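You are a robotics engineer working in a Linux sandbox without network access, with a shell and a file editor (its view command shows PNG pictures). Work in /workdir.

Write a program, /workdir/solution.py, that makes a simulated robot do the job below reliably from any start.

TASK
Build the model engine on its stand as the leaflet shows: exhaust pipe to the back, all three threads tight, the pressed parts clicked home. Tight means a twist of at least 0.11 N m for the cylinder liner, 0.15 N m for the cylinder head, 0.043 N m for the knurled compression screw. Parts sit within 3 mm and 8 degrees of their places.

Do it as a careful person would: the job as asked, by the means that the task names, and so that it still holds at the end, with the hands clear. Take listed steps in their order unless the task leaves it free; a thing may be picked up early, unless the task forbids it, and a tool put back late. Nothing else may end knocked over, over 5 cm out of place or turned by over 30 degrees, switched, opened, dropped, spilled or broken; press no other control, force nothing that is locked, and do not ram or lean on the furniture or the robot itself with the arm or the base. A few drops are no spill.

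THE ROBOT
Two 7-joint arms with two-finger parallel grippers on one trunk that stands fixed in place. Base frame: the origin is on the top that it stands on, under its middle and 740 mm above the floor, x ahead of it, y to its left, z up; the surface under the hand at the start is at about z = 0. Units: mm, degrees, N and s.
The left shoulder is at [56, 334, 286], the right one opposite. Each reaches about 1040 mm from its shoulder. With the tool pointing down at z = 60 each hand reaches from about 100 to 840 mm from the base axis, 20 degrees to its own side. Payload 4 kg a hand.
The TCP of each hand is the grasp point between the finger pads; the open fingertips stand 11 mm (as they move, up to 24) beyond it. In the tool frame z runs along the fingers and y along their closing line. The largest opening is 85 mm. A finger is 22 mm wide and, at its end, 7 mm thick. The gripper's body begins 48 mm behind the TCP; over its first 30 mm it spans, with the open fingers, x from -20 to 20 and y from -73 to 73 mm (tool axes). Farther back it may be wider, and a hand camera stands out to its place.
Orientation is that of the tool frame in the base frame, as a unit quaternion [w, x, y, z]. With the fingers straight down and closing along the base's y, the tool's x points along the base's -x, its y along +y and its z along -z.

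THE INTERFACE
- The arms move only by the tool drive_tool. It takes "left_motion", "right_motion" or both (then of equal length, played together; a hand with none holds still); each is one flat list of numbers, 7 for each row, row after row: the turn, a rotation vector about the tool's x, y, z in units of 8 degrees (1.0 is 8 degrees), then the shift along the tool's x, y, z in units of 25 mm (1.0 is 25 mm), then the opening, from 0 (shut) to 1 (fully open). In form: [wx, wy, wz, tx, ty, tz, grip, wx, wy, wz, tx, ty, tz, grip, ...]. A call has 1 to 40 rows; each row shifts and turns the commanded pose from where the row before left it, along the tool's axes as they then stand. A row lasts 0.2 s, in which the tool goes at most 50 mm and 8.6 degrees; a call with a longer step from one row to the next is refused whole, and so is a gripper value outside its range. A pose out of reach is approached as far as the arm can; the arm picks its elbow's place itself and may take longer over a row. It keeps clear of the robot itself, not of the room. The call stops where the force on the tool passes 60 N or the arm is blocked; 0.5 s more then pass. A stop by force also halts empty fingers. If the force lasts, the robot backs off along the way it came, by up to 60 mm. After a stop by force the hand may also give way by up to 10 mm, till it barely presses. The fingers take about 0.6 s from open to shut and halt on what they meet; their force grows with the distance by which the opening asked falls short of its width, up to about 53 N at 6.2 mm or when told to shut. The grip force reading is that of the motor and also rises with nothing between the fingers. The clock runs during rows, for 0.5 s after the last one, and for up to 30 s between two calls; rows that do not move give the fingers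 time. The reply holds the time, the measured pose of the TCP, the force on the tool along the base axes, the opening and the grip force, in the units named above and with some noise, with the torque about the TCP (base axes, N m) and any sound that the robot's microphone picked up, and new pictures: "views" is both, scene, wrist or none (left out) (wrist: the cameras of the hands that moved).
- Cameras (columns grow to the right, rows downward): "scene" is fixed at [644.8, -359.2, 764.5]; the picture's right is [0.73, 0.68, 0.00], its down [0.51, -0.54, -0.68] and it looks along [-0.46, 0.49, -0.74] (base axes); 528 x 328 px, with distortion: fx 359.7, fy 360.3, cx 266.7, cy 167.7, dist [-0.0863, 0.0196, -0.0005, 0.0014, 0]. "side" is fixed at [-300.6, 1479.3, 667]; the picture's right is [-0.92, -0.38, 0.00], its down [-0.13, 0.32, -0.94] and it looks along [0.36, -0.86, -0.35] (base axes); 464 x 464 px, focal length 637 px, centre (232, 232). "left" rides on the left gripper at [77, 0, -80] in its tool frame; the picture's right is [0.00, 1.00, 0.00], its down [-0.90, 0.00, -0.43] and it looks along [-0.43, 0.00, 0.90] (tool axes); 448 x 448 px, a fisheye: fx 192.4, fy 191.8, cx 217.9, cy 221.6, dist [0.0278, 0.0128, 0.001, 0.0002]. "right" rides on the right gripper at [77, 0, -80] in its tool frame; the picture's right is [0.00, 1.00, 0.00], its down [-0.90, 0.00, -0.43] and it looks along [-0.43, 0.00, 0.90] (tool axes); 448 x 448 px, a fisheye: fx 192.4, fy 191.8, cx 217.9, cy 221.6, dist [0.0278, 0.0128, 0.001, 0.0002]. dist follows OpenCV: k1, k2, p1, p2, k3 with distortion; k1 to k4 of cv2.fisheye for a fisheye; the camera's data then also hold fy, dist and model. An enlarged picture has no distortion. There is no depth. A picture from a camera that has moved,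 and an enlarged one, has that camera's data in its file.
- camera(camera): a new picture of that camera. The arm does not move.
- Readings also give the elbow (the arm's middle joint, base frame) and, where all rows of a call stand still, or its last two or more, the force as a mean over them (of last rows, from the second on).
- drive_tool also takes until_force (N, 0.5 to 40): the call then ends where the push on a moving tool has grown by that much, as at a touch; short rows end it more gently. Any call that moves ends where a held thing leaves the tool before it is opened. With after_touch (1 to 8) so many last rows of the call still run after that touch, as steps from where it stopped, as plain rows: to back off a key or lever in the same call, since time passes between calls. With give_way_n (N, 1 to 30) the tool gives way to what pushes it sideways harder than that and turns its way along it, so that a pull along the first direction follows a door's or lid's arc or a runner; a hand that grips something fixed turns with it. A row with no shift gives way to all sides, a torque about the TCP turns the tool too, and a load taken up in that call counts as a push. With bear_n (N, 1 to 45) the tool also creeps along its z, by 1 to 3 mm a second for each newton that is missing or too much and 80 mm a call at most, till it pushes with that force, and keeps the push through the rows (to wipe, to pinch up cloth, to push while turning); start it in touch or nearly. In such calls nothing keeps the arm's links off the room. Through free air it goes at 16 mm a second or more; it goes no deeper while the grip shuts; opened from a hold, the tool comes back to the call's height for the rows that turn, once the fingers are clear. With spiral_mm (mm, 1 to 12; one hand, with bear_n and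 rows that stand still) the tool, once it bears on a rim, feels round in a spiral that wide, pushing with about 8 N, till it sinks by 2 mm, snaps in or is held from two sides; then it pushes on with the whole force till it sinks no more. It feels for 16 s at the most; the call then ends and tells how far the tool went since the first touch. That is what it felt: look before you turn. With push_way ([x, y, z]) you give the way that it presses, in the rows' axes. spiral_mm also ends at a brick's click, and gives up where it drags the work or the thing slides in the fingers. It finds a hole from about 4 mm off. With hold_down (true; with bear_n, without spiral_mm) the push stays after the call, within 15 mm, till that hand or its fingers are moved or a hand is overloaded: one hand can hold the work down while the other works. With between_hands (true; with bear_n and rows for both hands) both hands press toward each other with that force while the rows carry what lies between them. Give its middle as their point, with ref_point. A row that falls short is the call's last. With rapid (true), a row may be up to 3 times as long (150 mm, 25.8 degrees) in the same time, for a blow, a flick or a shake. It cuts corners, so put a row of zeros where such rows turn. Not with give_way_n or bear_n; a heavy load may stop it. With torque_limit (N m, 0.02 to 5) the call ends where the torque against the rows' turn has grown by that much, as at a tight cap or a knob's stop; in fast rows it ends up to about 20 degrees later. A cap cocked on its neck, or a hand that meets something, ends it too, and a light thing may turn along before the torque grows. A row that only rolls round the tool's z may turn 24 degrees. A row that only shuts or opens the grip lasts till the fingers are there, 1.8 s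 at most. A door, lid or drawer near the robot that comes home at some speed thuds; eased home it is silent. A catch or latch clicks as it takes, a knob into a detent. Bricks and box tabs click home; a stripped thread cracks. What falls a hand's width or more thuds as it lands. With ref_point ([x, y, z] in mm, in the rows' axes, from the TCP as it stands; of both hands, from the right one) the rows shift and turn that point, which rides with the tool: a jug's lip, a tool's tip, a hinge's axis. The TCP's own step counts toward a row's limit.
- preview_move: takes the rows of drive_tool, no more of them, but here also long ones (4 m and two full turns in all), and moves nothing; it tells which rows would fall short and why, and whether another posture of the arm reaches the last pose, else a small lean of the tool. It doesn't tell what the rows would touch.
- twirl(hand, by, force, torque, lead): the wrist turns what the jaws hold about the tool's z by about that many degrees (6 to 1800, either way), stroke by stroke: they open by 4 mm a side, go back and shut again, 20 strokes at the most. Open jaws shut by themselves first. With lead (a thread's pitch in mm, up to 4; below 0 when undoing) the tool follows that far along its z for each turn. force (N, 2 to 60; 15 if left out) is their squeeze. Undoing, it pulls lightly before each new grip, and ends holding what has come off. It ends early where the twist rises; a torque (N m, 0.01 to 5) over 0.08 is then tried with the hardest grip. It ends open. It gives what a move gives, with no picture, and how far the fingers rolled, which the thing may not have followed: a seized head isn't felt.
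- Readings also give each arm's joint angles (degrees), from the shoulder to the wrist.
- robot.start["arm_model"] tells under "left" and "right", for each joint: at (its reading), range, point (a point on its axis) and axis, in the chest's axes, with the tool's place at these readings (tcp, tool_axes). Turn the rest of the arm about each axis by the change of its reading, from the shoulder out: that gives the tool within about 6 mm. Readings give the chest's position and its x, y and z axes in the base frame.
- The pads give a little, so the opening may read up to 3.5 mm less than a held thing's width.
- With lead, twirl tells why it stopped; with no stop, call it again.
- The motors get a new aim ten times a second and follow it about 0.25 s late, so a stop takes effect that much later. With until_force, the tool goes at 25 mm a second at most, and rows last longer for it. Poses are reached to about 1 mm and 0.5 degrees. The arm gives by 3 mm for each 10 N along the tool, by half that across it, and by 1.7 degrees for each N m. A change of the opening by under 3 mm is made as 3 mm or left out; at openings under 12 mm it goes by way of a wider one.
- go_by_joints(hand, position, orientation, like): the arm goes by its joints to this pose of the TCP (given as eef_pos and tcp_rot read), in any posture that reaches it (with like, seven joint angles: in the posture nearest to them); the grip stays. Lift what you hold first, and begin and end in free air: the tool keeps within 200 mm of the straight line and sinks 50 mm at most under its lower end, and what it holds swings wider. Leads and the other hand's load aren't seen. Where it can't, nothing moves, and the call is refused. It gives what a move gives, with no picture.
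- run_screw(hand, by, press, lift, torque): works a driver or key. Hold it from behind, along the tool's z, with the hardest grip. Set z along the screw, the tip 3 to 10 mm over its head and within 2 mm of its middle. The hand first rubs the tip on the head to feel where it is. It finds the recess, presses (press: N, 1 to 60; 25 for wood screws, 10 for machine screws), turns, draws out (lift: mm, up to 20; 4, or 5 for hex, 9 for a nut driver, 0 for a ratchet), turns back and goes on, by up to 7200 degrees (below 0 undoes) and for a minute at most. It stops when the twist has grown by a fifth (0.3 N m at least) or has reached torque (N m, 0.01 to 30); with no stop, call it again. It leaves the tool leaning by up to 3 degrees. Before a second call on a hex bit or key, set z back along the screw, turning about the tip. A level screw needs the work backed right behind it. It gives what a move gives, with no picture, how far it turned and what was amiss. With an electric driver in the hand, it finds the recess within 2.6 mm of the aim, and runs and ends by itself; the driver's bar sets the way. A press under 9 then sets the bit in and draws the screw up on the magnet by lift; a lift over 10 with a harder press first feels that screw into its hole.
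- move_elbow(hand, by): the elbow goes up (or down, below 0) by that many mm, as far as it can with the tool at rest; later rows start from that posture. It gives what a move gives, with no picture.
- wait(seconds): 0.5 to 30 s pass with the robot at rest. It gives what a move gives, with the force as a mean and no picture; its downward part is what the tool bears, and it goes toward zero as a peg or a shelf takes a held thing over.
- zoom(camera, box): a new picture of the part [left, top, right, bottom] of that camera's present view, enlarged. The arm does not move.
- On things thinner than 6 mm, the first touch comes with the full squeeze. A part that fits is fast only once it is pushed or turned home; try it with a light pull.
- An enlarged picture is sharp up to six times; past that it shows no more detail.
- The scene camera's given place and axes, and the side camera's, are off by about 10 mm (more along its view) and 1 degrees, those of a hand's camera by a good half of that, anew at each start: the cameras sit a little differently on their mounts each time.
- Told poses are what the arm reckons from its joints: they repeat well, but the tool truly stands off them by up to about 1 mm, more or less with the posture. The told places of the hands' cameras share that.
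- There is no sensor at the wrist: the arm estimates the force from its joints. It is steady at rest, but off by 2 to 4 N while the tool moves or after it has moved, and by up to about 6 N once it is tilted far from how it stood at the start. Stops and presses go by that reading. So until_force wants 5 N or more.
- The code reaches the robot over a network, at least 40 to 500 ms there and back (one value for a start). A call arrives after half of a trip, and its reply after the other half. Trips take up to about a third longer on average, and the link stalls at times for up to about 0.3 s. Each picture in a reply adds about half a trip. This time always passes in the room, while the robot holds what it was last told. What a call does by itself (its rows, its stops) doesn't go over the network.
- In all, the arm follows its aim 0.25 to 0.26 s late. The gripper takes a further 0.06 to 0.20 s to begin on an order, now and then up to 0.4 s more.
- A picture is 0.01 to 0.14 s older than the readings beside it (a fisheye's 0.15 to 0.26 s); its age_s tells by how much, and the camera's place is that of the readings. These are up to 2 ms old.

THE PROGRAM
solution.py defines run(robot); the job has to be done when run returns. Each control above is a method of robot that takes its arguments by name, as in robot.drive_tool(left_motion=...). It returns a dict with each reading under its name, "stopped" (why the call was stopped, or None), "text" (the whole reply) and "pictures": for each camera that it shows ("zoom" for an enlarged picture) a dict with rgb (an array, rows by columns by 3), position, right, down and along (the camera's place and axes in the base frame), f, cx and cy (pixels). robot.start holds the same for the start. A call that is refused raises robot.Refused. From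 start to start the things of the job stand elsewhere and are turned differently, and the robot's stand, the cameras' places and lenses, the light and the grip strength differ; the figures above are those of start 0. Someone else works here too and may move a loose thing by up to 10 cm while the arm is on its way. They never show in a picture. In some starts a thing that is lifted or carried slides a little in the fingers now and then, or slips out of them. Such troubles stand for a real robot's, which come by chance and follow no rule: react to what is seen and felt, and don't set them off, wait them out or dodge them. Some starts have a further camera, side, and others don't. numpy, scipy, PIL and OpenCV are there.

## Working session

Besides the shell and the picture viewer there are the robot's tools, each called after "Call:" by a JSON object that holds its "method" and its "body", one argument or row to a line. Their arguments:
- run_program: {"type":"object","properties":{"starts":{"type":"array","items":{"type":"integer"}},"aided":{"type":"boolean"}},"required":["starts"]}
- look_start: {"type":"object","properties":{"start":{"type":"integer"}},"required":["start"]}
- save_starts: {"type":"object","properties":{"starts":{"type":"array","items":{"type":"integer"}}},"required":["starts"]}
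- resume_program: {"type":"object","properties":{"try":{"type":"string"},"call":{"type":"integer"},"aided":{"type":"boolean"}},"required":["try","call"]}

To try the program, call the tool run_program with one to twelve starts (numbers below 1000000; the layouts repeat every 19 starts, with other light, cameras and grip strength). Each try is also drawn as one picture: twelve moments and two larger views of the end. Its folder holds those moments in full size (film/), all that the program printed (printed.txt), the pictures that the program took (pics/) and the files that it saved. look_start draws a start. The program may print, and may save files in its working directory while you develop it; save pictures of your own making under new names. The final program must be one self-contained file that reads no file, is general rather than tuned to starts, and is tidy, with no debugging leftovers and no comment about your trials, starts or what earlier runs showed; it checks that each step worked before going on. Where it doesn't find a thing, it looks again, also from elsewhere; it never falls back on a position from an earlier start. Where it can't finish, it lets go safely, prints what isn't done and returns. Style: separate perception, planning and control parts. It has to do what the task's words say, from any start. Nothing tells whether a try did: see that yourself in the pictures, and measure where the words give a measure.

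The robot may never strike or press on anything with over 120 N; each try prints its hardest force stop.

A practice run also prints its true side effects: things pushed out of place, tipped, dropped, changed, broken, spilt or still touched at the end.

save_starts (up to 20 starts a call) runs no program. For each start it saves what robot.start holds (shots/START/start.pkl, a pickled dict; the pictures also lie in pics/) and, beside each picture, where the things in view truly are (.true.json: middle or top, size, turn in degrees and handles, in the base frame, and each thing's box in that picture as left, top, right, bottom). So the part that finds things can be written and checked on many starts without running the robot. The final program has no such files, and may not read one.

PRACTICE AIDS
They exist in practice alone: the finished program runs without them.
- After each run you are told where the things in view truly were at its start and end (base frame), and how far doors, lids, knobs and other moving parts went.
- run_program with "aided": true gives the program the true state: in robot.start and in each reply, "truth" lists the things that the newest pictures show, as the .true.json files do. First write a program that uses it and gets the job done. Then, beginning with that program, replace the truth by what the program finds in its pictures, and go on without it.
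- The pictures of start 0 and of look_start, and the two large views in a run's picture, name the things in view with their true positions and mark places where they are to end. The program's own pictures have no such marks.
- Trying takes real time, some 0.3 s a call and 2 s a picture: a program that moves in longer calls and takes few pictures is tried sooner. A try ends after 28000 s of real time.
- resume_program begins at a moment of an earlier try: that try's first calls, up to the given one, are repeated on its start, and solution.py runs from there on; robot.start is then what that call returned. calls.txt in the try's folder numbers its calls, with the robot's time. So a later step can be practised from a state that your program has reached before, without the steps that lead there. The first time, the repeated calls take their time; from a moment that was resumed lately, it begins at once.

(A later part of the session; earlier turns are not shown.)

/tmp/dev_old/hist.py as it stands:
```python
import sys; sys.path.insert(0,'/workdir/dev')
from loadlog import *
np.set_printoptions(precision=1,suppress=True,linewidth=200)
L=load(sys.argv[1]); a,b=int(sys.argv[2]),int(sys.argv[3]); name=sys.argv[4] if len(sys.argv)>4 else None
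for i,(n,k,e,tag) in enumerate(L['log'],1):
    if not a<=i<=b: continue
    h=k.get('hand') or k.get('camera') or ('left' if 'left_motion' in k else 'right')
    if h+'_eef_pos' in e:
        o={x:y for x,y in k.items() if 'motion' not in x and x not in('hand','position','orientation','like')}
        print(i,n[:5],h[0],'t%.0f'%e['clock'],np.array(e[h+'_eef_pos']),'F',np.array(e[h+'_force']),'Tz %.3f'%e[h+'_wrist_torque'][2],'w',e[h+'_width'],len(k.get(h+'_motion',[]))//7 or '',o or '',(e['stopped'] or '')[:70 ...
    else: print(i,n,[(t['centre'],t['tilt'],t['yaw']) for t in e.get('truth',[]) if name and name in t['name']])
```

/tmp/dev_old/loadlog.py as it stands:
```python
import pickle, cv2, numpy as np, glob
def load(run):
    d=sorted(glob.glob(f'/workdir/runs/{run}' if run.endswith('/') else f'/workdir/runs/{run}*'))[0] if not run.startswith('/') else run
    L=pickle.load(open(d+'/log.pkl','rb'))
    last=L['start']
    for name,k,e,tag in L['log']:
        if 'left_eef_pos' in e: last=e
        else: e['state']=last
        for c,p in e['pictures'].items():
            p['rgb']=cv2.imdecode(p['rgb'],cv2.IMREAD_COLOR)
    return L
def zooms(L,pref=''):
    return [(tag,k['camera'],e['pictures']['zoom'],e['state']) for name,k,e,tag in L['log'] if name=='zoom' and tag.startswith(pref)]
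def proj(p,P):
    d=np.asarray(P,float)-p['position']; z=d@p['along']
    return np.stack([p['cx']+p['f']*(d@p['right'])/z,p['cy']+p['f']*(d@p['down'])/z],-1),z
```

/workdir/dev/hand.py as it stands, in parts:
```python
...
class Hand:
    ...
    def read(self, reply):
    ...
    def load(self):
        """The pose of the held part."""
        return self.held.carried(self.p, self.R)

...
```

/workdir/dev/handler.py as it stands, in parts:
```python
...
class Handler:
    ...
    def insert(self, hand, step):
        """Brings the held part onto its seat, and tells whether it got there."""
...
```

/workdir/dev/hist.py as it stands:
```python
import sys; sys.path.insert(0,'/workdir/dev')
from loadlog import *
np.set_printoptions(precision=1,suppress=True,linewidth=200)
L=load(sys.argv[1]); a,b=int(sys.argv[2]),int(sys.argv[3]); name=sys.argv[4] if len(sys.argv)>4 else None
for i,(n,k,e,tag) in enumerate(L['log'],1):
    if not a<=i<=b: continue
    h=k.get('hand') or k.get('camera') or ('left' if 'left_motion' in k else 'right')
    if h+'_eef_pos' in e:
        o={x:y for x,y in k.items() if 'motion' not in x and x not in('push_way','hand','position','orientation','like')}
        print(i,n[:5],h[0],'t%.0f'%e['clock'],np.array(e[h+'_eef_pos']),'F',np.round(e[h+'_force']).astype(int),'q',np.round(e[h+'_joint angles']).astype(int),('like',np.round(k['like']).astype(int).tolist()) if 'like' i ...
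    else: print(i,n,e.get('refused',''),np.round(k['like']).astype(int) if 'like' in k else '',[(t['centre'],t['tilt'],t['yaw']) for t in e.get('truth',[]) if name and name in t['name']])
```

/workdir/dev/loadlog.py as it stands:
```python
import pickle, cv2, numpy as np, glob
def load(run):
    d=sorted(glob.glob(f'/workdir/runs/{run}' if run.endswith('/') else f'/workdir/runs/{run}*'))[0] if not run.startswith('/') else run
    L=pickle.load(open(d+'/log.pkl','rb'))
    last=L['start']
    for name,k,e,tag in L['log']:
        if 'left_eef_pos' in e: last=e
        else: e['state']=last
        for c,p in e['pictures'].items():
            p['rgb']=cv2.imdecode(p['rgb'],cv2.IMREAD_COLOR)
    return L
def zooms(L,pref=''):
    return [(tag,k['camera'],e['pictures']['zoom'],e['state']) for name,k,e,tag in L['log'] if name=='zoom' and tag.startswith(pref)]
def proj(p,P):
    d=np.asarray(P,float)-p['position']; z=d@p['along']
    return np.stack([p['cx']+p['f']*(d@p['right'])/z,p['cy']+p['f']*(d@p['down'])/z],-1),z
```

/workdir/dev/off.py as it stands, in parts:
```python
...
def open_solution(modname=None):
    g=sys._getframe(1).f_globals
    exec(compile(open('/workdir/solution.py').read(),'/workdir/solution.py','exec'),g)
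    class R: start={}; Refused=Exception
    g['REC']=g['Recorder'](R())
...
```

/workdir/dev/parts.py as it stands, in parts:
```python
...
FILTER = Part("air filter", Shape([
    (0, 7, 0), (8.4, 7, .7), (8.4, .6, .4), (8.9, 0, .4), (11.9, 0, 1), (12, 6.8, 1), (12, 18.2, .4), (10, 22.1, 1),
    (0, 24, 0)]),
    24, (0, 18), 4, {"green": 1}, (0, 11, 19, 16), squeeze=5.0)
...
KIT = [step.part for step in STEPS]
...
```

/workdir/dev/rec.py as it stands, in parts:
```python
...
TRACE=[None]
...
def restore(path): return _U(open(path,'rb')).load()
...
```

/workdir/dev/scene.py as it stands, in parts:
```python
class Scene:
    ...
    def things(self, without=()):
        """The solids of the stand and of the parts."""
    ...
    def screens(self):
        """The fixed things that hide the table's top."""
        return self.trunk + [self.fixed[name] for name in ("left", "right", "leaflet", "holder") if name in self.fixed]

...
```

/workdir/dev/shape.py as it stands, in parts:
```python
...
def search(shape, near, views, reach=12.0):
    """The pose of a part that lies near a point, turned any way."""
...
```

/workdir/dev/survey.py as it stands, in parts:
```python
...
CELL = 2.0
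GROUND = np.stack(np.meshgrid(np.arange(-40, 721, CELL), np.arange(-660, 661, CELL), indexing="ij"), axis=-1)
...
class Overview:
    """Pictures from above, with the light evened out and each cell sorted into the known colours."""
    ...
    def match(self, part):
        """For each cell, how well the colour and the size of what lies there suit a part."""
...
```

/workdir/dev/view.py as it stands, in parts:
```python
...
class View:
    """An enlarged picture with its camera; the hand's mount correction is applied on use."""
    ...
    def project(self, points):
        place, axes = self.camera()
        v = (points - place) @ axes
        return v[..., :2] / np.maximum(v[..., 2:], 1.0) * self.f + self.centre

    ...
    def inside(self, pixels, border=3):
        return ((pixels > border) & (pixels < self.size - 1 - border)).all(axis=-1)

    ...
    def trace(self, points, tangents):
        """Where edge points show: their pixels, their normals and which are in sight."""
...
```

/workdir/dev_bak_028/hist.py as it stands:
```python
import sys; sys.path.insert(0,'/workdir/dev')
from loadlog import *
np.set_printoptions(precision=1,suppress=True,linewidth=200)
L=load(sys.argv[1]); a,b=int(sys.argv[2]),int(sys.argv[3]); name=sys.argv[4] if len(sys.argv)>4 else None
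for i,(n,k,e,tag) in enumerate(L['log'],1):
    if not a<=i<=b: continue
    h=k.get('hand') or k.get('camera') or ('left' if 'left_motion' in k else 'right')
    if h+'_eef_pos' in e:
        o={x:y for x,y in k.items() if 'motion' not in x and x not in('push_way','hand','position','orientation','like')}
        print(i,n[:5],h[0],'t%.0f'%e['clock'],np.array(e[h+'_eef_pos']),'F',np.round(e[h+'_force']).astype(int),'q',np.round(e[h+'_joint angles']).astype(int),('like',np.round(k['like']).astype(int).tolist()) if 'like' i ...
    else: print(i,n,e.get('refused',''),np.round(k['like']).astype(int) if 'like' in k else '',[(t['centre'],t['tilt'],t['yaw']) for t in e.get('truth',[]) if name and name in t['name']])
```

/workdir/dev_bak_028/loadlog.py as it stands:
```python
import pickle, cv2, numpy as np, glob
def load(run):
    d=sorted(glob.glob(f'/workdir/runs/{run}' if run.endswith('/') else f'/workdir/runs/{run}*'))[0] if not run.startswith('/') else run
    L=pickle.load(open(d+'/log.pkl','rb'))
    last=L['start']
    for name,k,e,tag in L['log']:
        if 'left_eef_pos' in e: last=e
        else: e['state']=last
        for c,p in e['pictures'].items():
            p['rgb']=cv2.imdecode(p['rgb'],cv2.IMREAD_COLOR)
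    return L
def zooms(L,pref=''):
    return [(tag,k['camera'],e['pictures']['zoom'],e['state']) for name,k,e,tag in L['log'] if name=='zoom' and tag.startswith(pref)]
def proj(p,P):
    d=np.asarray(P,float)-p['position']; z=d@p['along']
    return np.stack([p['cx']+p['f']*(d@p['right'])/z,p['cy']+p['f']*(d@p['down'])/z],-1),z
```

```bash
cd /workdir/dev; cat > /tmp/ins.py <<'E'
import glob,re,sys,collections
rows=collections.defaultdict(list)
for d in sorted(glob.glob(sys.argv[1])):
    try: T=open(d+'/trace.txt').read().split('\n')
    except FileNotFoundError: continue
    part=None
    for i,l in enumerate(T):
        if l.startswith('CP'): part=l.split()[1]
        m=re.match(r'\[(\d+)\] touch \[(.*?)\]',l)
        if m:
            t=[float(v) for v in m.group(2).split()]
            nxt=[x for x in T[i+1:i+5] if re.match(r'\[\d+\] (bear|spiral)',x)]
            b=[[float(v) for v in re.search(r'\[([^\]]*?\..*?)\]',x[6:]).group(1).split()] for x in nxt]
            rest=float(re.search(r'rest (\S+)',nxt[0]).group(1))
            rows[part].append((d[-3:],t,b,rest))
for p,r in rows.items():
    direct=[x for x in r if x[1][2]<x[3]+2]
    print(p,len(r),'direct',len(direct),'|',' '.join('%s:%s'%(x[0],'>'.join('(%.1f,%.1f,%.1f)'%tuple(v) for v in [x[1]]+x[2])) for x in r if x not in direct))
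E
python3 /tmp/ins.py '/workdir/runs/02[789]_*'; grep -h "calibrated" ../runs/029*/trace.txt | cut -c1-120
```

```text
liner 19 direct 17 | 135:(0.3,0.0,22.9)>(0.4,0.1,14.0)>(1.4,0.2,2.7) 147:(0.9,0.4,23.4)>(1.0,0.6,9.2)>(1.6,1.9,2.5)
ring 19 direct 17 | 116:(-0.8,0.1,22.1)>(-0.4,0.4,10.6)>(-0.6,0.0,-2.1) 137:(0.4,-0.6,41.4)>(0.5,-0.5,41.2)>(-0.4,0.8,-0.8)
jacket 19 direct 18 | 136:(-0.1,-0.5,30.7)>(0.4,0.2,26.0)>(0.6,0.5,0.8)
piston 19 direct 16 | 126:(0.8,0.3,6.3)>(0.6,-0.1,1.3) 143:(1.1,-0.2,6.6)>(1.1,-0.1,6.5)>(0.8,-0.2,1.3) 147:(0.3,0.3,6.7)>(0.7,0.2,6.5)>(0.2,1.1,0.9)
head 19 direct 17 | 130:(0.4,-0.1,7.9)>(0.4,-0.1,7.9)>(-1.8,-2.2,2.7) 129:(0.3,-0.3,6.4)>(1.0,-0.8,5.2)
screw 19 direct 16 | 121:(0.5,-0.0,6.0)>(0.1,-0.2,3.0) 126:(0.0,1.0,6.4)>(0.0,1.4,3.4) 136:(0.1,0.2,6.0)>(-0.3,0.5,1.9)
venturi 17 direct 6 | 114:(0.3,-0.2,5.9)>(0.4,-0.3,5.9)>(0.7,-0.2,0.6) 116:(-0.0,0.1,8.0)>(0.1,0.2,8.0)>(0.4,-1.4,1.3) 126:(0.1,0.1,5.9)>(0.1,0.1,6.0)>(0.1,-0.2,0.7) 132:(0.3,0.2,7.3)>(0.3,0.1,7.3)>(-0.0,-0.5,1.9) 129:(-0.5,-0.4,6.7)>(0.4,-1.1,1.2) 135:(0.6,-0.1,6.7)>(0.6,-0.3,6.7)>(1.0,0.1,0.2) 136:(-0.4,-0.1,6.4)>(-0.8,-0.1,5.9)>(-1.2,0.1,0.7) 137:(1.0,0.0,6.6)>(1.0,0.0,6.5)>(1.1,0.6,1.3) 139:(0.4,0.3,6.4)>(0.4,0.2,1.7) 143:(0.6,0.7,5.6)>(0.2,0.9,2.9) 146:(0.5,0.4,7.3)>(0.6,0.6,7.0)>(1.0,0.9,1.1)
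filter 24 direct 17 | 114:(0.7,-0.5,5.4)>(0.7,-0.8,5.2)>(0.1,1.4,-0.5) 121:(0.5,-0.1,5.5)>(0.1,-0.2,2.1) 129:(0.0,0.2,5.9)>(-0.2,-0.2,4.6)>(-2.4,0.7,-3.7) 135:(0.2,-0.5,5.0)>(0.4,-1.6,3.9)>(-1.2,13.4,-14.1) 143:(0.4,0.2,4.0)>(0.2,0.3,-0.3) 146:(0.2,-0.0,4.3)>(-0.0,-0.1,4.0)>(-2.5,-3.5,-4.5) 148:(0.1,-0.0,3.6)>(0.0,0.4,-0.8)
tank 14 direct 13 | 143:(-0.3,0.4,3.6)>(0.2,0.4,0.8)
cap 14 direct 13 | 132:(0.6,-0.7,4.9)>(0.3,-1.4,0.5)
[41] calibrated left 6 [275.09  55.38  15.  ] 0.23 0.61 [-2.41 -0.47  1.31]
[56] calibrated right 6 [274.54  53.85  15.  ] 0.45 0.59 [ -1.78  -0.37 -10.12]
[39] calibrated right 6 [224.34   4.08  15.  ] 0.19 0.63 [-5.08  1.88 -1.34]
[54] calibrated left 6 [224.23   4.82  15.  ] 0.03 0.62 [ 0.59 -0.99  1.49]
[38] calibrated right 6 [273.69   4.29  15.  ] 0.04 0.64 [-0.22 -2.95 -7.27]
[53] calibrated left 6 [274.7    4.63  15.  ] 0.21 0.61 [-2.8  -4.75  9.1 ]
[38] calibrated right 6 [275.12 -45.63  15.  ] -0.13 0.62 [-3.52  1.3   1.84]
[53] calibrated left 6 [274.13 -45.48  15.  ] 0.02 0.62 [-1.35  2.72 -1.24]
[41] calibrated left 6 [275.65  55.32  15.  ] 0.13 0.6 [ 2.92 -1.31 -9.04]
[56] calibrated right 6 [274.13  54.92  15.  ] 0.15 0.61 [ 3.94 -5.2   0.94]
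[38] calibrated right 6 [274.51   4.77  15.  ] 0.13 0.63 [ -4.18   2.07 -10.87]
[53] calibrated left 6 [275.07   4.47  15.  ] 0.27 0.67 [ 0.92  0.82 -7.69]
[38] calibrated right 6 [275.21   3.85  15.  ] -0.03 0.63 [-6.59 -2.29  0.07]
[53] calibrated left 6 [274.15   4.56  15.  ] 0.1 0.65 [-2.78 -4.05 -7.24]
[40] calibrated right 6 [274.01   4.22  15.  ] 0.25 0.63 [7.53 1.69 1.37]
[55] calibrated left 6 [274.55   5.38  15.  ] 0.06 0.62 [1.02 4.04 3.45]
[39] calibrated right 6 [274.97   3.9   15.  ] -0.07 0.61 [3.64 3.55 1.56]
[54] calibrated left 6 [275.8   4.1  15. ] 0.05 0.61 [ 1.39 -1.16  4.02]
[39] calibrated right 6 [275.02   6.14  15.  ] -0.03 0.61 [-3.05 -1.88 -3.89]
[54] calibrated left 6 [276.2    3.06  15.  ] -0.14 0.61 [ 1.   10.1  -8.03]
[41] calibrated left 6 [275.1   54.45  15.  ] 0.39 0.61 [ 3.15  0.08 -5.74]
[56] calibrated right 6 [276.16  54.35  15.  ] -0.0 0.66 [ 7.32 -2.32  3.64]
[40] calibrated right 6 [274.76 -96.26  15.  ] -0.4 0.61 [ 0.16 -1.41  1.38]
[55] calibrated left 6 [274.15 -95.27  15.  ] 0.04 0.64 [  0.47  -3.09 -10.09]
```

```bash
cd /workdir/dev; sed -n '/CP filter/,$p' ../runs/029_start147/trace.txt | cut -c1-200 | head -30; echo; sed -n '/CP venturi/,$p' ../runs/029_start141/trace.txt | cut -c1-160 | head -5; echo; cut -c1-160 ../runs/029_start150/trace.txt | sed -n '5,22p'; echo;  cut -c1-160 ../runs/029_start137/trace.txt | grep -B6 -A6 "no way"; tail -16 ../runs/029_start146/trace.txt | cut -c1-150
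```

```text
CP filter 573
[590] measured air filter right 3 [ 130.06 -661.64   31.36] tilt 110.6 fit 0.14 true [479.0, 20.0, 12.0] t176 y137.0
[596] measured air filter right 2 [ 193.41 -683.51  -22.72] tilt 69.1 fit 0.29 true [479.0, 20.0, 12.0] t176 y137.0
   > 599 go_by_joints the right forearm leant on something, up to 139 N | hardest press of base, trunk or arm so far: 126 N | stops so far: 1 | stopped (right hand): the arm was blocked (forearm on so
[599] LOST NoWay('the right arm was stopped: stopped (right hand): the arm was blocked (forearm on something outside); the commanded pose is now the measured one') 
   > 600 drive_tool the right forearm leant on something, up to 62 N | hardest press of base, trunk or arm so far: 126 N | stops so far: 2 | stopped in row 3 (right hand): the arm was blocked (forearm
[607] review right 3 [274.66   6.38  15.  ] 0.08 0.56
[633] map [316.   10.    7.5] [274.66   6.38  15.  ] True [('lter', 722), ('tank', 2), (' cap', 1)]
[641] measured air filter right 3 [ 156.17 -623.41   18.44] tilt 71.9 fit 0.25 true [479.0, 20.0, 12.0] t176 y137.0
[676] measured air filter right 3 [ 219.18 -623.09   28.55] tilt 81.4 fit 0.20 true [479.0, 20.0, 12.0] t176 y137.0
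   > 679 go_by_joints hardest press of base, trunk or arm so far: 126 N | stops so far: 3, the hardest at 60 N | stopped (right hand): the force on the tool passed its limit at 60 N (the readings are 
[679] LOST NoWay('the right arm was stopped: stopped (right hand): the force on the tool passed its limit at 60 N (the readings are from after the stop); the commanded pose is now the measured one') 
[687] review right 3 [274.65   6.51  15.  ] 0.12 0.54
[712] map [316.   10.    7.5] [274.65   6.51  15.  ] True [('lter', 689), ('tank', 2), (' cap', 1)]
   > 717 go_by_joints the right forearm leant on something, up to 101 N | hardest press of base, trunk or arm so far: 126 N | stops so far: 4, the hardest at 60 N | stopped (right hand): the arm was b
[717] LOST NoWay('the right arm was stopped: stopped (right hand): the arm was blocked; the commanded pose is now the measured one') 
[725] review right 3 [274.42   6.58  15.  ] 0.12 0.55
[751] map [316.   10.    7.5] [274.42   6.58  15.  ] True [('lter', 721), ('tank', 2), (' cap', 1)]
[759] measured air filter right 3 [ 154.35 -627.75    7.55] tilt 72.2 fit 0.28 true [479.0, 20.0, 12.0] t176 y137.0
[794] measured air filter right 3 [ 222.68 -628.18   21.85] tilt 111.1 fit 0.16 true [479.0, 20.0, 12.0] t176 y137.0
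   > 797 go_by_joints hardest press of base, trunk or arm so far: 126 N | stops so far: 5, the hardest at 60 N | stopped (right hand): the force on the tool passed its limit at 60 N (the readings are 
[797] LOST NoWay('the right arm was stopped: stopped (right hand): the force on the tool passed its limit at 60 N (the readings are from after the stop); the commanded pose is now the measured one') 
   > 798 drive_tool the right forearm leant on something, up to 21 N | hardest press of base, trunk or arm so far: 126 N | stops so far: 6, the hardest at 60 N | stopped in row 2 (right hand): the arm

CP venturi 497
[506] measured venturi right 3 [ 425.79 -191.58   24.36] tilt 91.5 fit 0.71 true [426.0, -192.0, 23.0] t90 y174.0
[506] LOST NoWay('there is no way to take hold of the venturi') 
[512] review right 3 [274.39   3.78  15.  ] 0.23 0.53
[536] map [316.   10.    7.5] [274.39   3.78  15.  ] True [('turi', 0), ('lter', 2), ('tank', 6), (' cap', 1)]

CP liner 55
[61] measured cylinder liner left 3 [286.62  79.57  33.03] tilt 101.0 fit 0.40 true [287.0, 79.0, 31.0] t98 y-72.0
[71] measured cylinder liner left 3 [286.6   79.33  31.25] tilt 95.4 fit 0.41 true [287.0, 79.0, 31.0] t98 y-72.0
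[74] hover left lean 90 [0.22 0.07 0.  ] fit 0.54
[80] gripped [-0.43  0.33  0.02] [-0.   -0.15 -0.3 ] [286.71  79.27  31.18] true [287.0, 80.0, 31.0] t98 y-72.0
[81] set down at [286.   73.   33.4] 90.0
[83] in hand [ 0.02 -0.07 -0.76] [-0.02 -2.9   0.07] fit 0.67 [285.91  73.06 114.22] true [286.0, 73.0, 114.0] t93 y50.0
[87] set down [0.83 0.73 0.84]
[97] measured cylinder liner left 3 [290.84  71.32  30.43] tilt 89.8 fit 0.33 true [291.0, 72.0, 31.0] t98 y-22.0
[107] measured cylinder liner left 3 [291.18  72.31  31.4 ] tilt 97.7 fit 0.54 true [291.0, 72.0, 31.0] t98 y-22.0
[111] hover left lean -45 [ 0.25  0.16 -0.01] fit 0.71
[116] gripped [-0.03  0.33 -0.05] [-0.26  0.04  0.26] [291.69  72.66  31.15] true [291.0, 72.0, 31.0] t98 y-22.0
   > 117 drive_tool stopped in row 7 (left hand): the held thing left the tool; the commanded pose is now the measured one
[117] LOST Lost('the cylinder liner slipped out of the fingers') 
[124] measured cylinder liner left 3 [291.85  62.24  39.65] tilt 100.2 fit 0.11 true [263.0, 147.0, 31.0] t98 y-87.0
[140] measured cylinder liner right 3 [214.64 137.45  41.92] tilt 71.2 fit 0.17 true [263.0, 147.0, 31.0] t98 y-87.0
[146] measured cylinder liner right 3 [225.38 149.83  16.01] tilt 111.7 fit 0.34 true [263.0, 147.0, 31.0] t98 y-87.0
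[146] LOST NoWay('there is no way to take hold of the cylinder liner') 

[75] in hand [ 0.2  -0.01 -0.14] [ 0.17 -0.21  0.37] fit 0.54 [342.99 123.37 113.12] true [343.0, 124.0, 113.0] t90 y-70.0
[78] set down [-2.3   0.71 -2.78]
[86] measured cylinder liner left 3 [340.59 121.06  31.36] tilt 97.6 fit 0.58 true [341.0, 121.0, 31.0] t98 y-84.0
[90] hover left lean 55 [-1.01 -0.13  0.02] fit 0.65
[97] gripped [-0.5  -0.19  0.36] [ 0.03 -0.32  0.04] [340.29 120.89  31.61] true [341.0, 121.0, 31.0] t98 y-84.0
[98] set down at [342.56 123.26  40.9 ] 0.04
   REFUSED 99 go_by_joints it found no way there; nothing moved
[104] in hand [-0.13  0.05 -0.05] [ 0.11 -0.25  0.16] fit 0.64 [343.01 123.23 120.65] true [343.0, 124.0, 121.0] t0 y-111.0
[108] set down [ 0.45 -0.2  -0.02]
[117] measured cylinder liner left 3 [342.73 124.03  40.91] tilt 0.0 fit 0.50 true [343.0, 124.0, 41.0] t0 y-111.0
[120] hover left lean 0.0 [ 0.08 -0.22  0.  ] fit 0.63
[127] gripped [ 0.44  0.07 -0.01] [-0.39  0.22  0.  ] [342.98 124.18  41.27] true [344.0, 124.0, 41.0] t1 y-111.0
   > 129 go_by_joints stopped (left hand): the held thing left the tool; the commanded pose is now the measured one
[129] LOST Lost('the cylinder liner slipped out of the fingers') 
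[135] measured cylinder liner left 3 [278.   -27.77  57.02] tilt 156.3 fit 0.35 true [399.0, -59.0, 31.0] t98 y113.0
[148] measured cylinder liner right 3 [399.21 -58.63  31.56] tilt 97.9 fit 0.57 true [399.0, -59.0, 31.0] t98 y113.0
[148] LOST NoWay('there is no way to take hold of the cylinder liner') 
[154] review right 3 [274.44 -45.8   15.  ] 0.02 0.52
[178] map [314.  -42.    7.5] [274.44 -45.8   15.  ] True [('iner', 3), ('ring', 13), ('cket', 1), ('ston', 2), ('head', 2), ('crew', 2), ('turi', 3), ('lter', 
[185] measured cylinder liner right 3 [399.1  -58.8   31.21] tilt 97.7 fit 0.63 true [399.0, -59.0, 31.0] t98 y113.0
[189] hover right lean 60 [-0.19 -0.3   0.01] fit 0.67
[194] gripped [ 0.72 -0.49 -0.29] [-0.34 -0.34 -0.59] [398.72 -60.49  31.25] true [399.0, -59.0, 31.0] t98 y114.0
[195] set down at [388.74 -11.35  40.9 ] 0.68
--
[680] LOST Lost('the venturi slipped out of the fingers') 
[686] measured venturi left 3 [389.21 116.75  35.54] tilt 85.3 fit 0.18 true [421.0, 78.0, 23.0] t90 y36.0
[696] measured venturi left 3 [420.42  77.37  23.16] tilt 91.5 fit 0.66 true [421.0, 78.0, 23.0] t90 y36.0
[702] hover right lean -45 [0.92 0.33 0.  ] fit 0.76
[709] gripped [ 0.39 -0.64  0.4 ] [ 0.04 -0.11 -0.04] [421.88  77.76  23.31] true [421.0, 78.0, 23.0] t90 y36.0
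[710] set down at [387.69 108.65  27.95] 0.06
   REFUSED 711 go_by_joints it found no way there; nothing moved
[714] in hand [ 0.04  0.07 -0.07] [ 0.   -0.16 -0.  ] fit 0.87 [389.07 108.45 108.17] true [389.0, 109.0, 108.0] t2 y-78.0
[717] set down [ 0.02  0.48 -0.38]
[728] measured venturi left 3 [387.16 109.67  27.96] tilt 0.0 fit 0.72 true [387.0, 109.0, 28.0] t0 y-77.0
[731] hover left lean 0.0 [-0.41 -0.28  0.02] fit 0.84
[736] gripped [-0.25  0.04  0.01] [ 0.01  0.03 -0.  ] [387.02 109.48  28.08] true [387.0, 109.0, 28.0] t0 y-78.0
   > 738 go_by_joints heard: thud | stopped (left hand): the held thing left the tool; the commanded pose is now the measured one
[714] press 15 [0.9 0.6 0.1] 1
[721] review right 3 [274.92   3.3   15.  ] -0.24 0.49
[721] inspect tank cap [0.48 0.65 2.53] tilt 0.1 yaw -0.1 fit 0.53 true [276.0, -60.0, 85.0] t0 y137.0
[727] review right 3 [274.46   3.02  15.  ] -0.34 0.53
[727] inspect exhaust ring [-0.41  0.39  1.17] tilt 0.1 yaw 0.7 fit 0.53 true [287.0, 15.0, 93.0] t0 y-88.0
[727] inspect finned jacket [0.08 0.41 2.37] tilt 0.7 yaw -30.6 fit 0.48 true [275.0, 15.0, 110.0] t0 y-126.0
[727] inspect cylinder head [-0.31  0.39  0.58] tilt 1.3 yaw 164.5 fit 0.55 true [275.0, 15.0, 133.0] t0 y120.0
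[727] inspect compression screw [0.14 0.61 0.68] tilt 0.8 yaw -80.1 fit 0.48 true [275.0, 15.0, 150.0] t0 y-78.0
[727] inspect venturi [ 0.46 -1.25  1.97] tilt 0.0 yaw -165.3 fit 0.46 true [274.0, 63.0, 80.0] t0 y70.0
[727] inspect air filter [0.03 0.12 1.82] tilt 0.5 yaw 59.3 fit 0.65 true [274.0, 63.0, 99.0] t0 y95.0
[727] inspect fuel tank [0.74 1.31 3.25] tilt 0.6 yaw -0.6 fit 0.54 true [276.0, -60.0, 57.0] t0 y30.0
[727] inspect tank cap [0.75 0.63 2.17] tilt 0.4 yaw -0.2 fit 0.56 true [276.0, -60.0, 85.0] t0 y137.0
[733] review right 3 [274.37   2.53  15.  ] -0.39 0.54
[733] inspect fuel tank [1.43 1.95 3.54] tilt 0.6 yaw -0.7 fit 0.58 true [276.0, -60.0, 57.0] t0 y30.0
[739] review right 3 [274.35   2.92  15.  ] -0.37 0.54
[739] inspect fuel tank [1.23 1.49 3.13] tilt 0.9 yaw -0.6 fit 0.58 true [276.0, -60.0, 57.0] t0 y30.0
```

View /workdir/runs/029_start147/film.png

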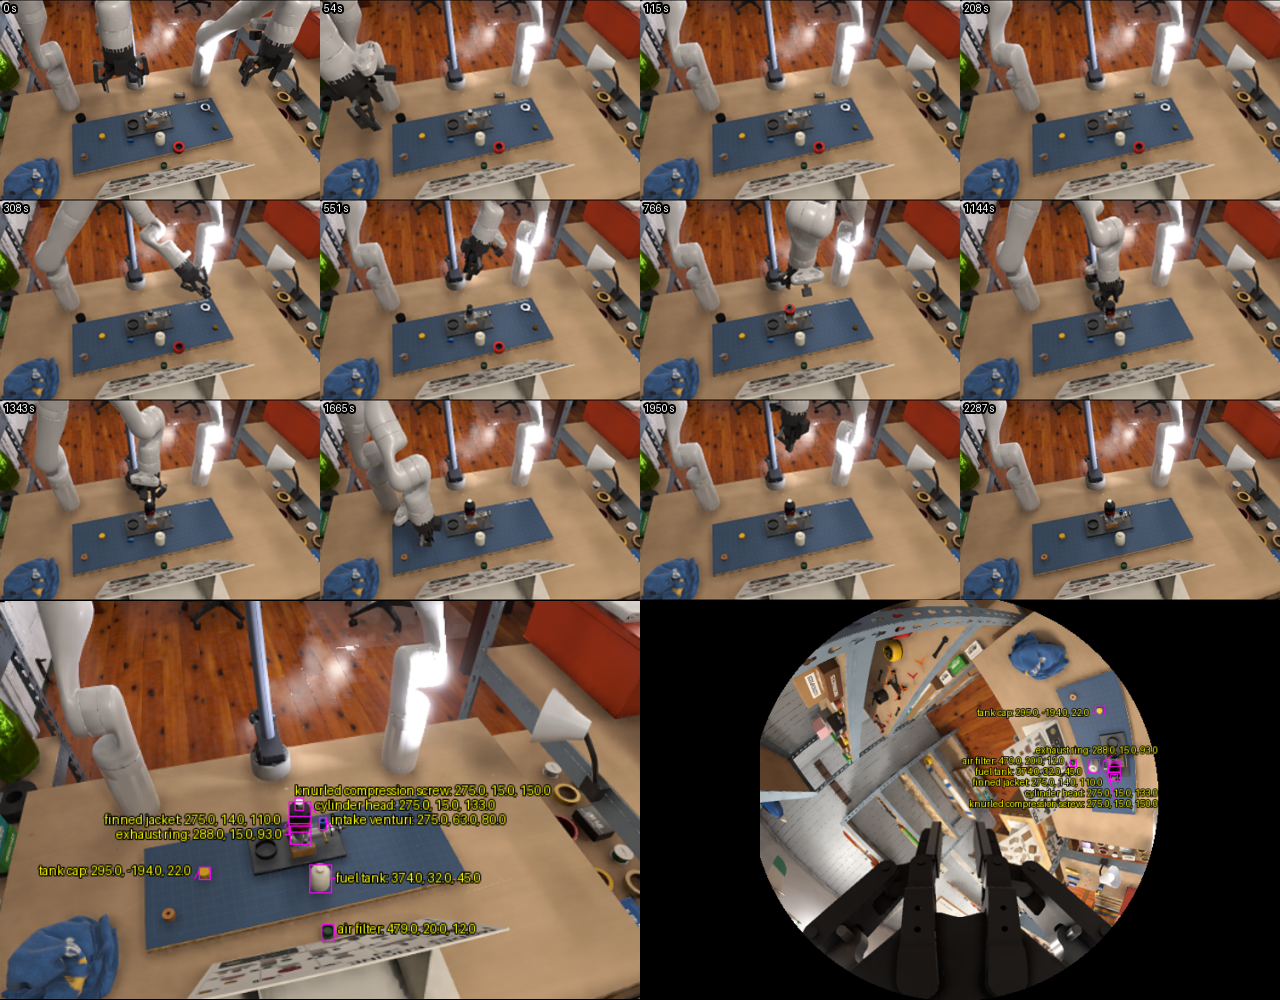

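```bash
cd /workdir/dev; python3 hist.py 029_start147 574 600 | grep -v zoom | cut -c1-200; python3 hist.py 029_start147 677 680 | cut -c1-200; python3 hist.py 029_start147 715 718 | cut -c1-200; head -4 ../runs/029_start147/trace.txt | cut -c1-250; ls ../runs/029_start147/ ../runs/029_start147/film | head -50
```

```text
574 go_by l t1752 [274.1 184.1 498.8] F [-2 -1 -1] q [ 48 -28  -5 100  17  79 120]  w 0.0   
575 go_by l t1755 [279.4 328.3 724. ] F [-2  0 -2] q [  3 -28   0  62   2  95 137]  w 0.0   
576 go_by r t1761 [ 240.8 -426.   434.3] F [0 0 2] q [ -6 -28   0 106  15  87 -65]  w 24.9   
577 go_by r t1766 [ 202.1 -523.2  145.2] F [1 0 2] q [ -24   16    4  131   26   50 -142]  w 24.9   
579 go_by r t1769 [ 181.1 -522.6  153.3] F [-1  0  1] q [ -35   12    5  131   17   50 -123]  w 24.9   
580 go_by r t1771 [ 160.3 -522.2  161.3] F [0 1 1] q [ -50    8    3  131    9   50 -104]  w 24.9   
581 go_by r t1773 [ 139.7 -521.9  169.5] F [0 1 1] q [-59   3   8 134   1  49 -85] ('like', [-65, 3, 1, 134, 2, 49, -86]) w 24.9   
582 go_by r t1776 [ 119.  -521.   177.5] F [ 0 -1  1] q [-66  -2  14 137  -6  48 -66] ('like', [-80, -2, 0, 137, -6, 47, -65]) w 24.9   
584 go_by r t1779 [ 119.1 -520.4  280. ] F [ 0  1 -1] q [-62 -13  14 123  -2  71 -73]  w 24.9   
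585 go_by r t1781 [ 159.5 -529.5  280.2] F [-1  1  2] q [-50  -5  11 117   3  74 -91]  w 24.9   
586 go_by r t1783 [ 198.6 -539.5  280.2] F [-1  0  2] q [ -43    2    4  112    8   77 -106]  w 24.9   
587 go_by r t1785 [ 239.  -548.3  279.9] F [ 0 -1  2] q [ -32    8    4  107   14   79 -119]  w 24.9   
588 go_by r t1787 [ 278.3 -557.4  279.9] F [0 0 1] q [ -25   12    2  104   21   79 -130]  w 24.9   
589 go_by r t1789 [ 278.1 -557.5  133.7] F [0 0 2] q [ -25   26    2  118   25   54 -141]  w 24.9   
591 go_by r t1798 [ 127.8 -446.4  352.1] F [0 1 1] q [  11  -36    0  125   25   95 -100]  w 24.9   
593 go_by r t1803 [ 183.6 -522.7  145.3] F [-1  0  2] q [ -26   14    3  134   28   48 -143]  w 24.9   
595 go_by r t1806 [ 294.  -531.8  145.2] F [ 0 -1  2] q [ -18   19   -2  127   36   47 -131]  w 24.9   
597 go_by r t1813 [ 129.3 -541.4  130.7] F [0 0 0] q [ -36   14    3  141   36   41 -142]  w 24.9   
599 go_by r t1817 [ 179.4 -677.8  280.9] F [-1 -5  1] q [ -64   11    2  100    7   71 -105] ('like', [-74, 10, 0, 85, 0, 80, -95]) w 24.9   stopped (right hand): the arm was blocked (forearm on somet
600 drive r t1818 [ 175.9 -669.4  281.8] F [1 1 2] q [ -63   11    2  100    7   73 -105]  w 24.9 7  stopped in row 3 (right hand): the arm was blocked (forearm on somethi
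677 go_by r t1996 [ 341.7 -553.   146.2] F [0 0 2] q [ -21   29    1  106   21   62 -141]  w 24.9   
678 zoom   []
679 go_by r t1999 [ 330.7 -620.   269.7] F [1 3 2] q [ -46   16    0   94    2   72 -124] ('like', [-66, 10, 0, 85, 0, 80, -109]) w 24.9   stopped (right hand): the force on the tool passed its limit 
680 drive r t2002 [ 331.1 -620.   348.2] F [ 3  1 -1] q [ -45   14    1   83    1   86 -123]  w 24.9 7  
715 zoom   []
716 go_by r t2087 [ 181.9 -528.1  160.2] F [-1  1  1] q [-54   5  -1 133   6  44  48]  w 24.9   
717 go_by r t2094 [ 221.1 -659.9  313.5] F [1 0 2] q [-60   5   1 101   4  69 -53] ('like', [-68, 10, 0, 85, 0, 80, -77]) w 24.9   stopped (right hand): the arm was blocked; the commanded pose is now 
718 drive r t2096 [ 221.5 -659.2  394.7] F [1 1 1] q [-59   3   2  88   3  84 -52]  w 24.9 7  
[27] map [318.   10.    7.5] [278.  -2.  15.] True [('iner', 5), ('ring', 15), ('cket', 10), ('ston', 10), ('head', 8), ('crew', 7), ('turi', 5), ('tank', 9), (' cap', 7)]
[39] calibrated right 6 [275.02   6.14  15.  ] -0.03 0.61 [-3.05 -1.88 -3.89]
[54] calibrated left 6 [276.2    3.06  15.  ] -0.14 0.61 [ 1.   10.1  -8.03]
[54] map [316.   10.    7.5] [276.2    3.06  15.  ] True [('iner', 5), ('ring', 10), ('cket', 4), ('ston', 2), ('head', 5), ('crew', 4), ('turi', 1), ('tank', 4), (' cap', 1)]
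../runs/029_start147/:
calls.txt
cp_filter.pkl
cp_head.pkl
cp_jacket.pkl
cp_liner.pkl
cp_piston.pkl
cp_ring.pkl
cp_screw.pkl
cp_venturi.pkl
film
film.png
log.pkl
pics
printed.txt
solution.py
trace.txt

../runs/029_start147/film:
00_0s.png
01_54s.png
02_115s.png
03_208s.png
04_308s.png
05_551s.png
06_766s.png
07_1144s.png
08_1343s.png
09_1665s.png
10_1950s.png
11_2287s.png
```

```bash
cd /workdir/dev; cat mont.py devlib.py; cat > /tmp/o1.py <<'E'
import sys; sys.path.insert(0,'/workdir/dev')
from off import *
open_solution()
import io
TRACE[0]=io.StringIO()
def state(run,cp):
    import pickle
    job=restore(f'/workdir/runs/{run}/cp_{cp}.pkl'); return job
def views_of(job,L,a,b):
    out=[]
    for i,(n,k,e,t) in enumerate(L['log'],1):
        if n=='zoom' and a<=i<=b:
            h=[h for h in job.hands if h.name==k['camera']][0]; h.part=h.held=None; h.read(e['state']); out.append(View(e['pictures']['zoom'],h))
    return out
E
cat > /tmp/a.py <<'E'
exec(open('/tmp/o1.py').read())
run='029_start147'; job=state(run,'filter'); L=load(run); sc=job.scene
V=views_of(job,L,1,27); print(len(V))
ov=Overview(V,sc.board,sc.screens()+sc.things(KIT))
m=ov.match(FILTER); c=tuple(((np.array([479,20])-GROUND[0,0])/CELL).astype(int))
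print(m[c[0]-3:c[0]+4,c[1]-3:c[1]+4].max(), ov.clear[c], ov.things[c], [s[c] for _,s in ov.layers], m.max(), GROUND.reshape(-1,2)[m.argmax()])
ims=[]
for v,(sh,seen) in zip(V,ov.layers):
    p=v.project(np.array([479,20,12.]))
    if v.inside(p,20):
        u,w=p.round().astype(int); ims.append(cv2.resize(v.rgb[w-20:w+20,u-20:u+20],(240,240),interpolation=cv2.INTER_CUBIC))
g=lambda a:np.dstack([np.clip(a*255,0,255).astype(np.uint8)]*3)
top=np.hstack(ims); bot=np.hstack([g(m*3),g(ov.things*.5+.5)*ov.clear[...,None]])
W=max(top.shape[1],bot.shape[1]); pad=lambda a:np.pad(a,((0,0),(0,W-a.shape[1]),(0,0)))
cv2.imwrite('/tmp/v.png',np.vstack([pad(top),pad(bot)])[...,::-1])
E
python3 /tmp/a.py
```

```text
import sys
from PIL import Image, ImageDraw
def mont(files,out='/tmp/v.png',cols=3,size=448,rot=0):
    n=len(files);rows=(n+cols-1)//cols
    im=Image.new('RGB',(cols*size,rows*size))
    for i,f in enumerate(files):
        a=Image.open(f).convert('RGB') if isinstance(f,str) else Image.fromarray(f)
        if rot: a=a.rotate(rot)
        k=size/max(a.size); a=a.resize((int(a.size[0]*k),int(a.size[1]*k)),Image.LANCZOS)
        if isinstance(f,str): ImageDraw.Draw(a).text((3,3),f.split('/')[-1],fill=(255,255,0))
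        im.paste(a,((i%cols)*size,(i//cols)*size))
    im.save(out)
if __name__=='__main__':
    mont(sys.argv[3:],cols=int(sys.argv[1]),size=int(sys.argv[2]))
import sys,time; sys.path.insert(0,'/workdir/dev')
from loadlog import *; from mont import mont
def lib(*names):
    g=sys._getframe(1).f_globals
    exec(compile(''.join(open('/workdir/dev/'+n+'.py').read() for n in names),'lib','exec'),g)
    open('/tmp/lib.py','w').write(''.join(open('/workdir/dev/'+n+'.py').read() for n in names))
np.set_printoptions(precision=2,suppress=True,linewidth=170)
class FH:
    def __init__(s,name): s.name=name; s.mount=(np.zeros(3),np.eye(3))
    def in_sight(s): return []
def views_of(L,pref,hands,View,from_quat):
    out=[]
    for tag,h,p,e in zooms(L,pref):
        H=hands[h]; H.p=np.array(e[h+'_eef_pos']); H.R=from_quat(e[h+'_tcp_rot']); H.width=e[h+'_width']
        out.append(View(p,H))
    return out
def draw(v,P,k=2,col=(255,255,0),im=None):
    if im is None: im=cv2.resize(v.rgb,None,fx=k,fy=k,interpolation=cv2.INTER_CUBIC)
    for u,w in v.project(P): cv2.circle(im,(int(round((u+.5)*k-.5)),int(round((w+.5)*k-.5))),0 if k<3 else 1,col,-1)
    return im
RUNS=['008_start0','009_start1/','009_start2','009_start5','009_start7','009_start8','009_start9','009_start12','009_start14','009_start15','008_start16','009_start18']

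import pickle
from scipy.spatial.transform import Rotation as _R
def hands_of(r):
    M=pickle.load(open('/workdir/dev/mounts_cam.pkl','rb')); H={h:FH(h) for h in('left','right')}
    for h in H: H[h].mount=(M[r,h][:3],_R.from_rotvec(M[r,h][3:]).as_matrix())
    return H
10
0.05225772 True 0.0 [np.False_, np.False_, np.False_, np.False_, np.False_, np.False_, np.False_, np.False_, np.False_, np.False_] 0.054420132 [470.  20.]
```

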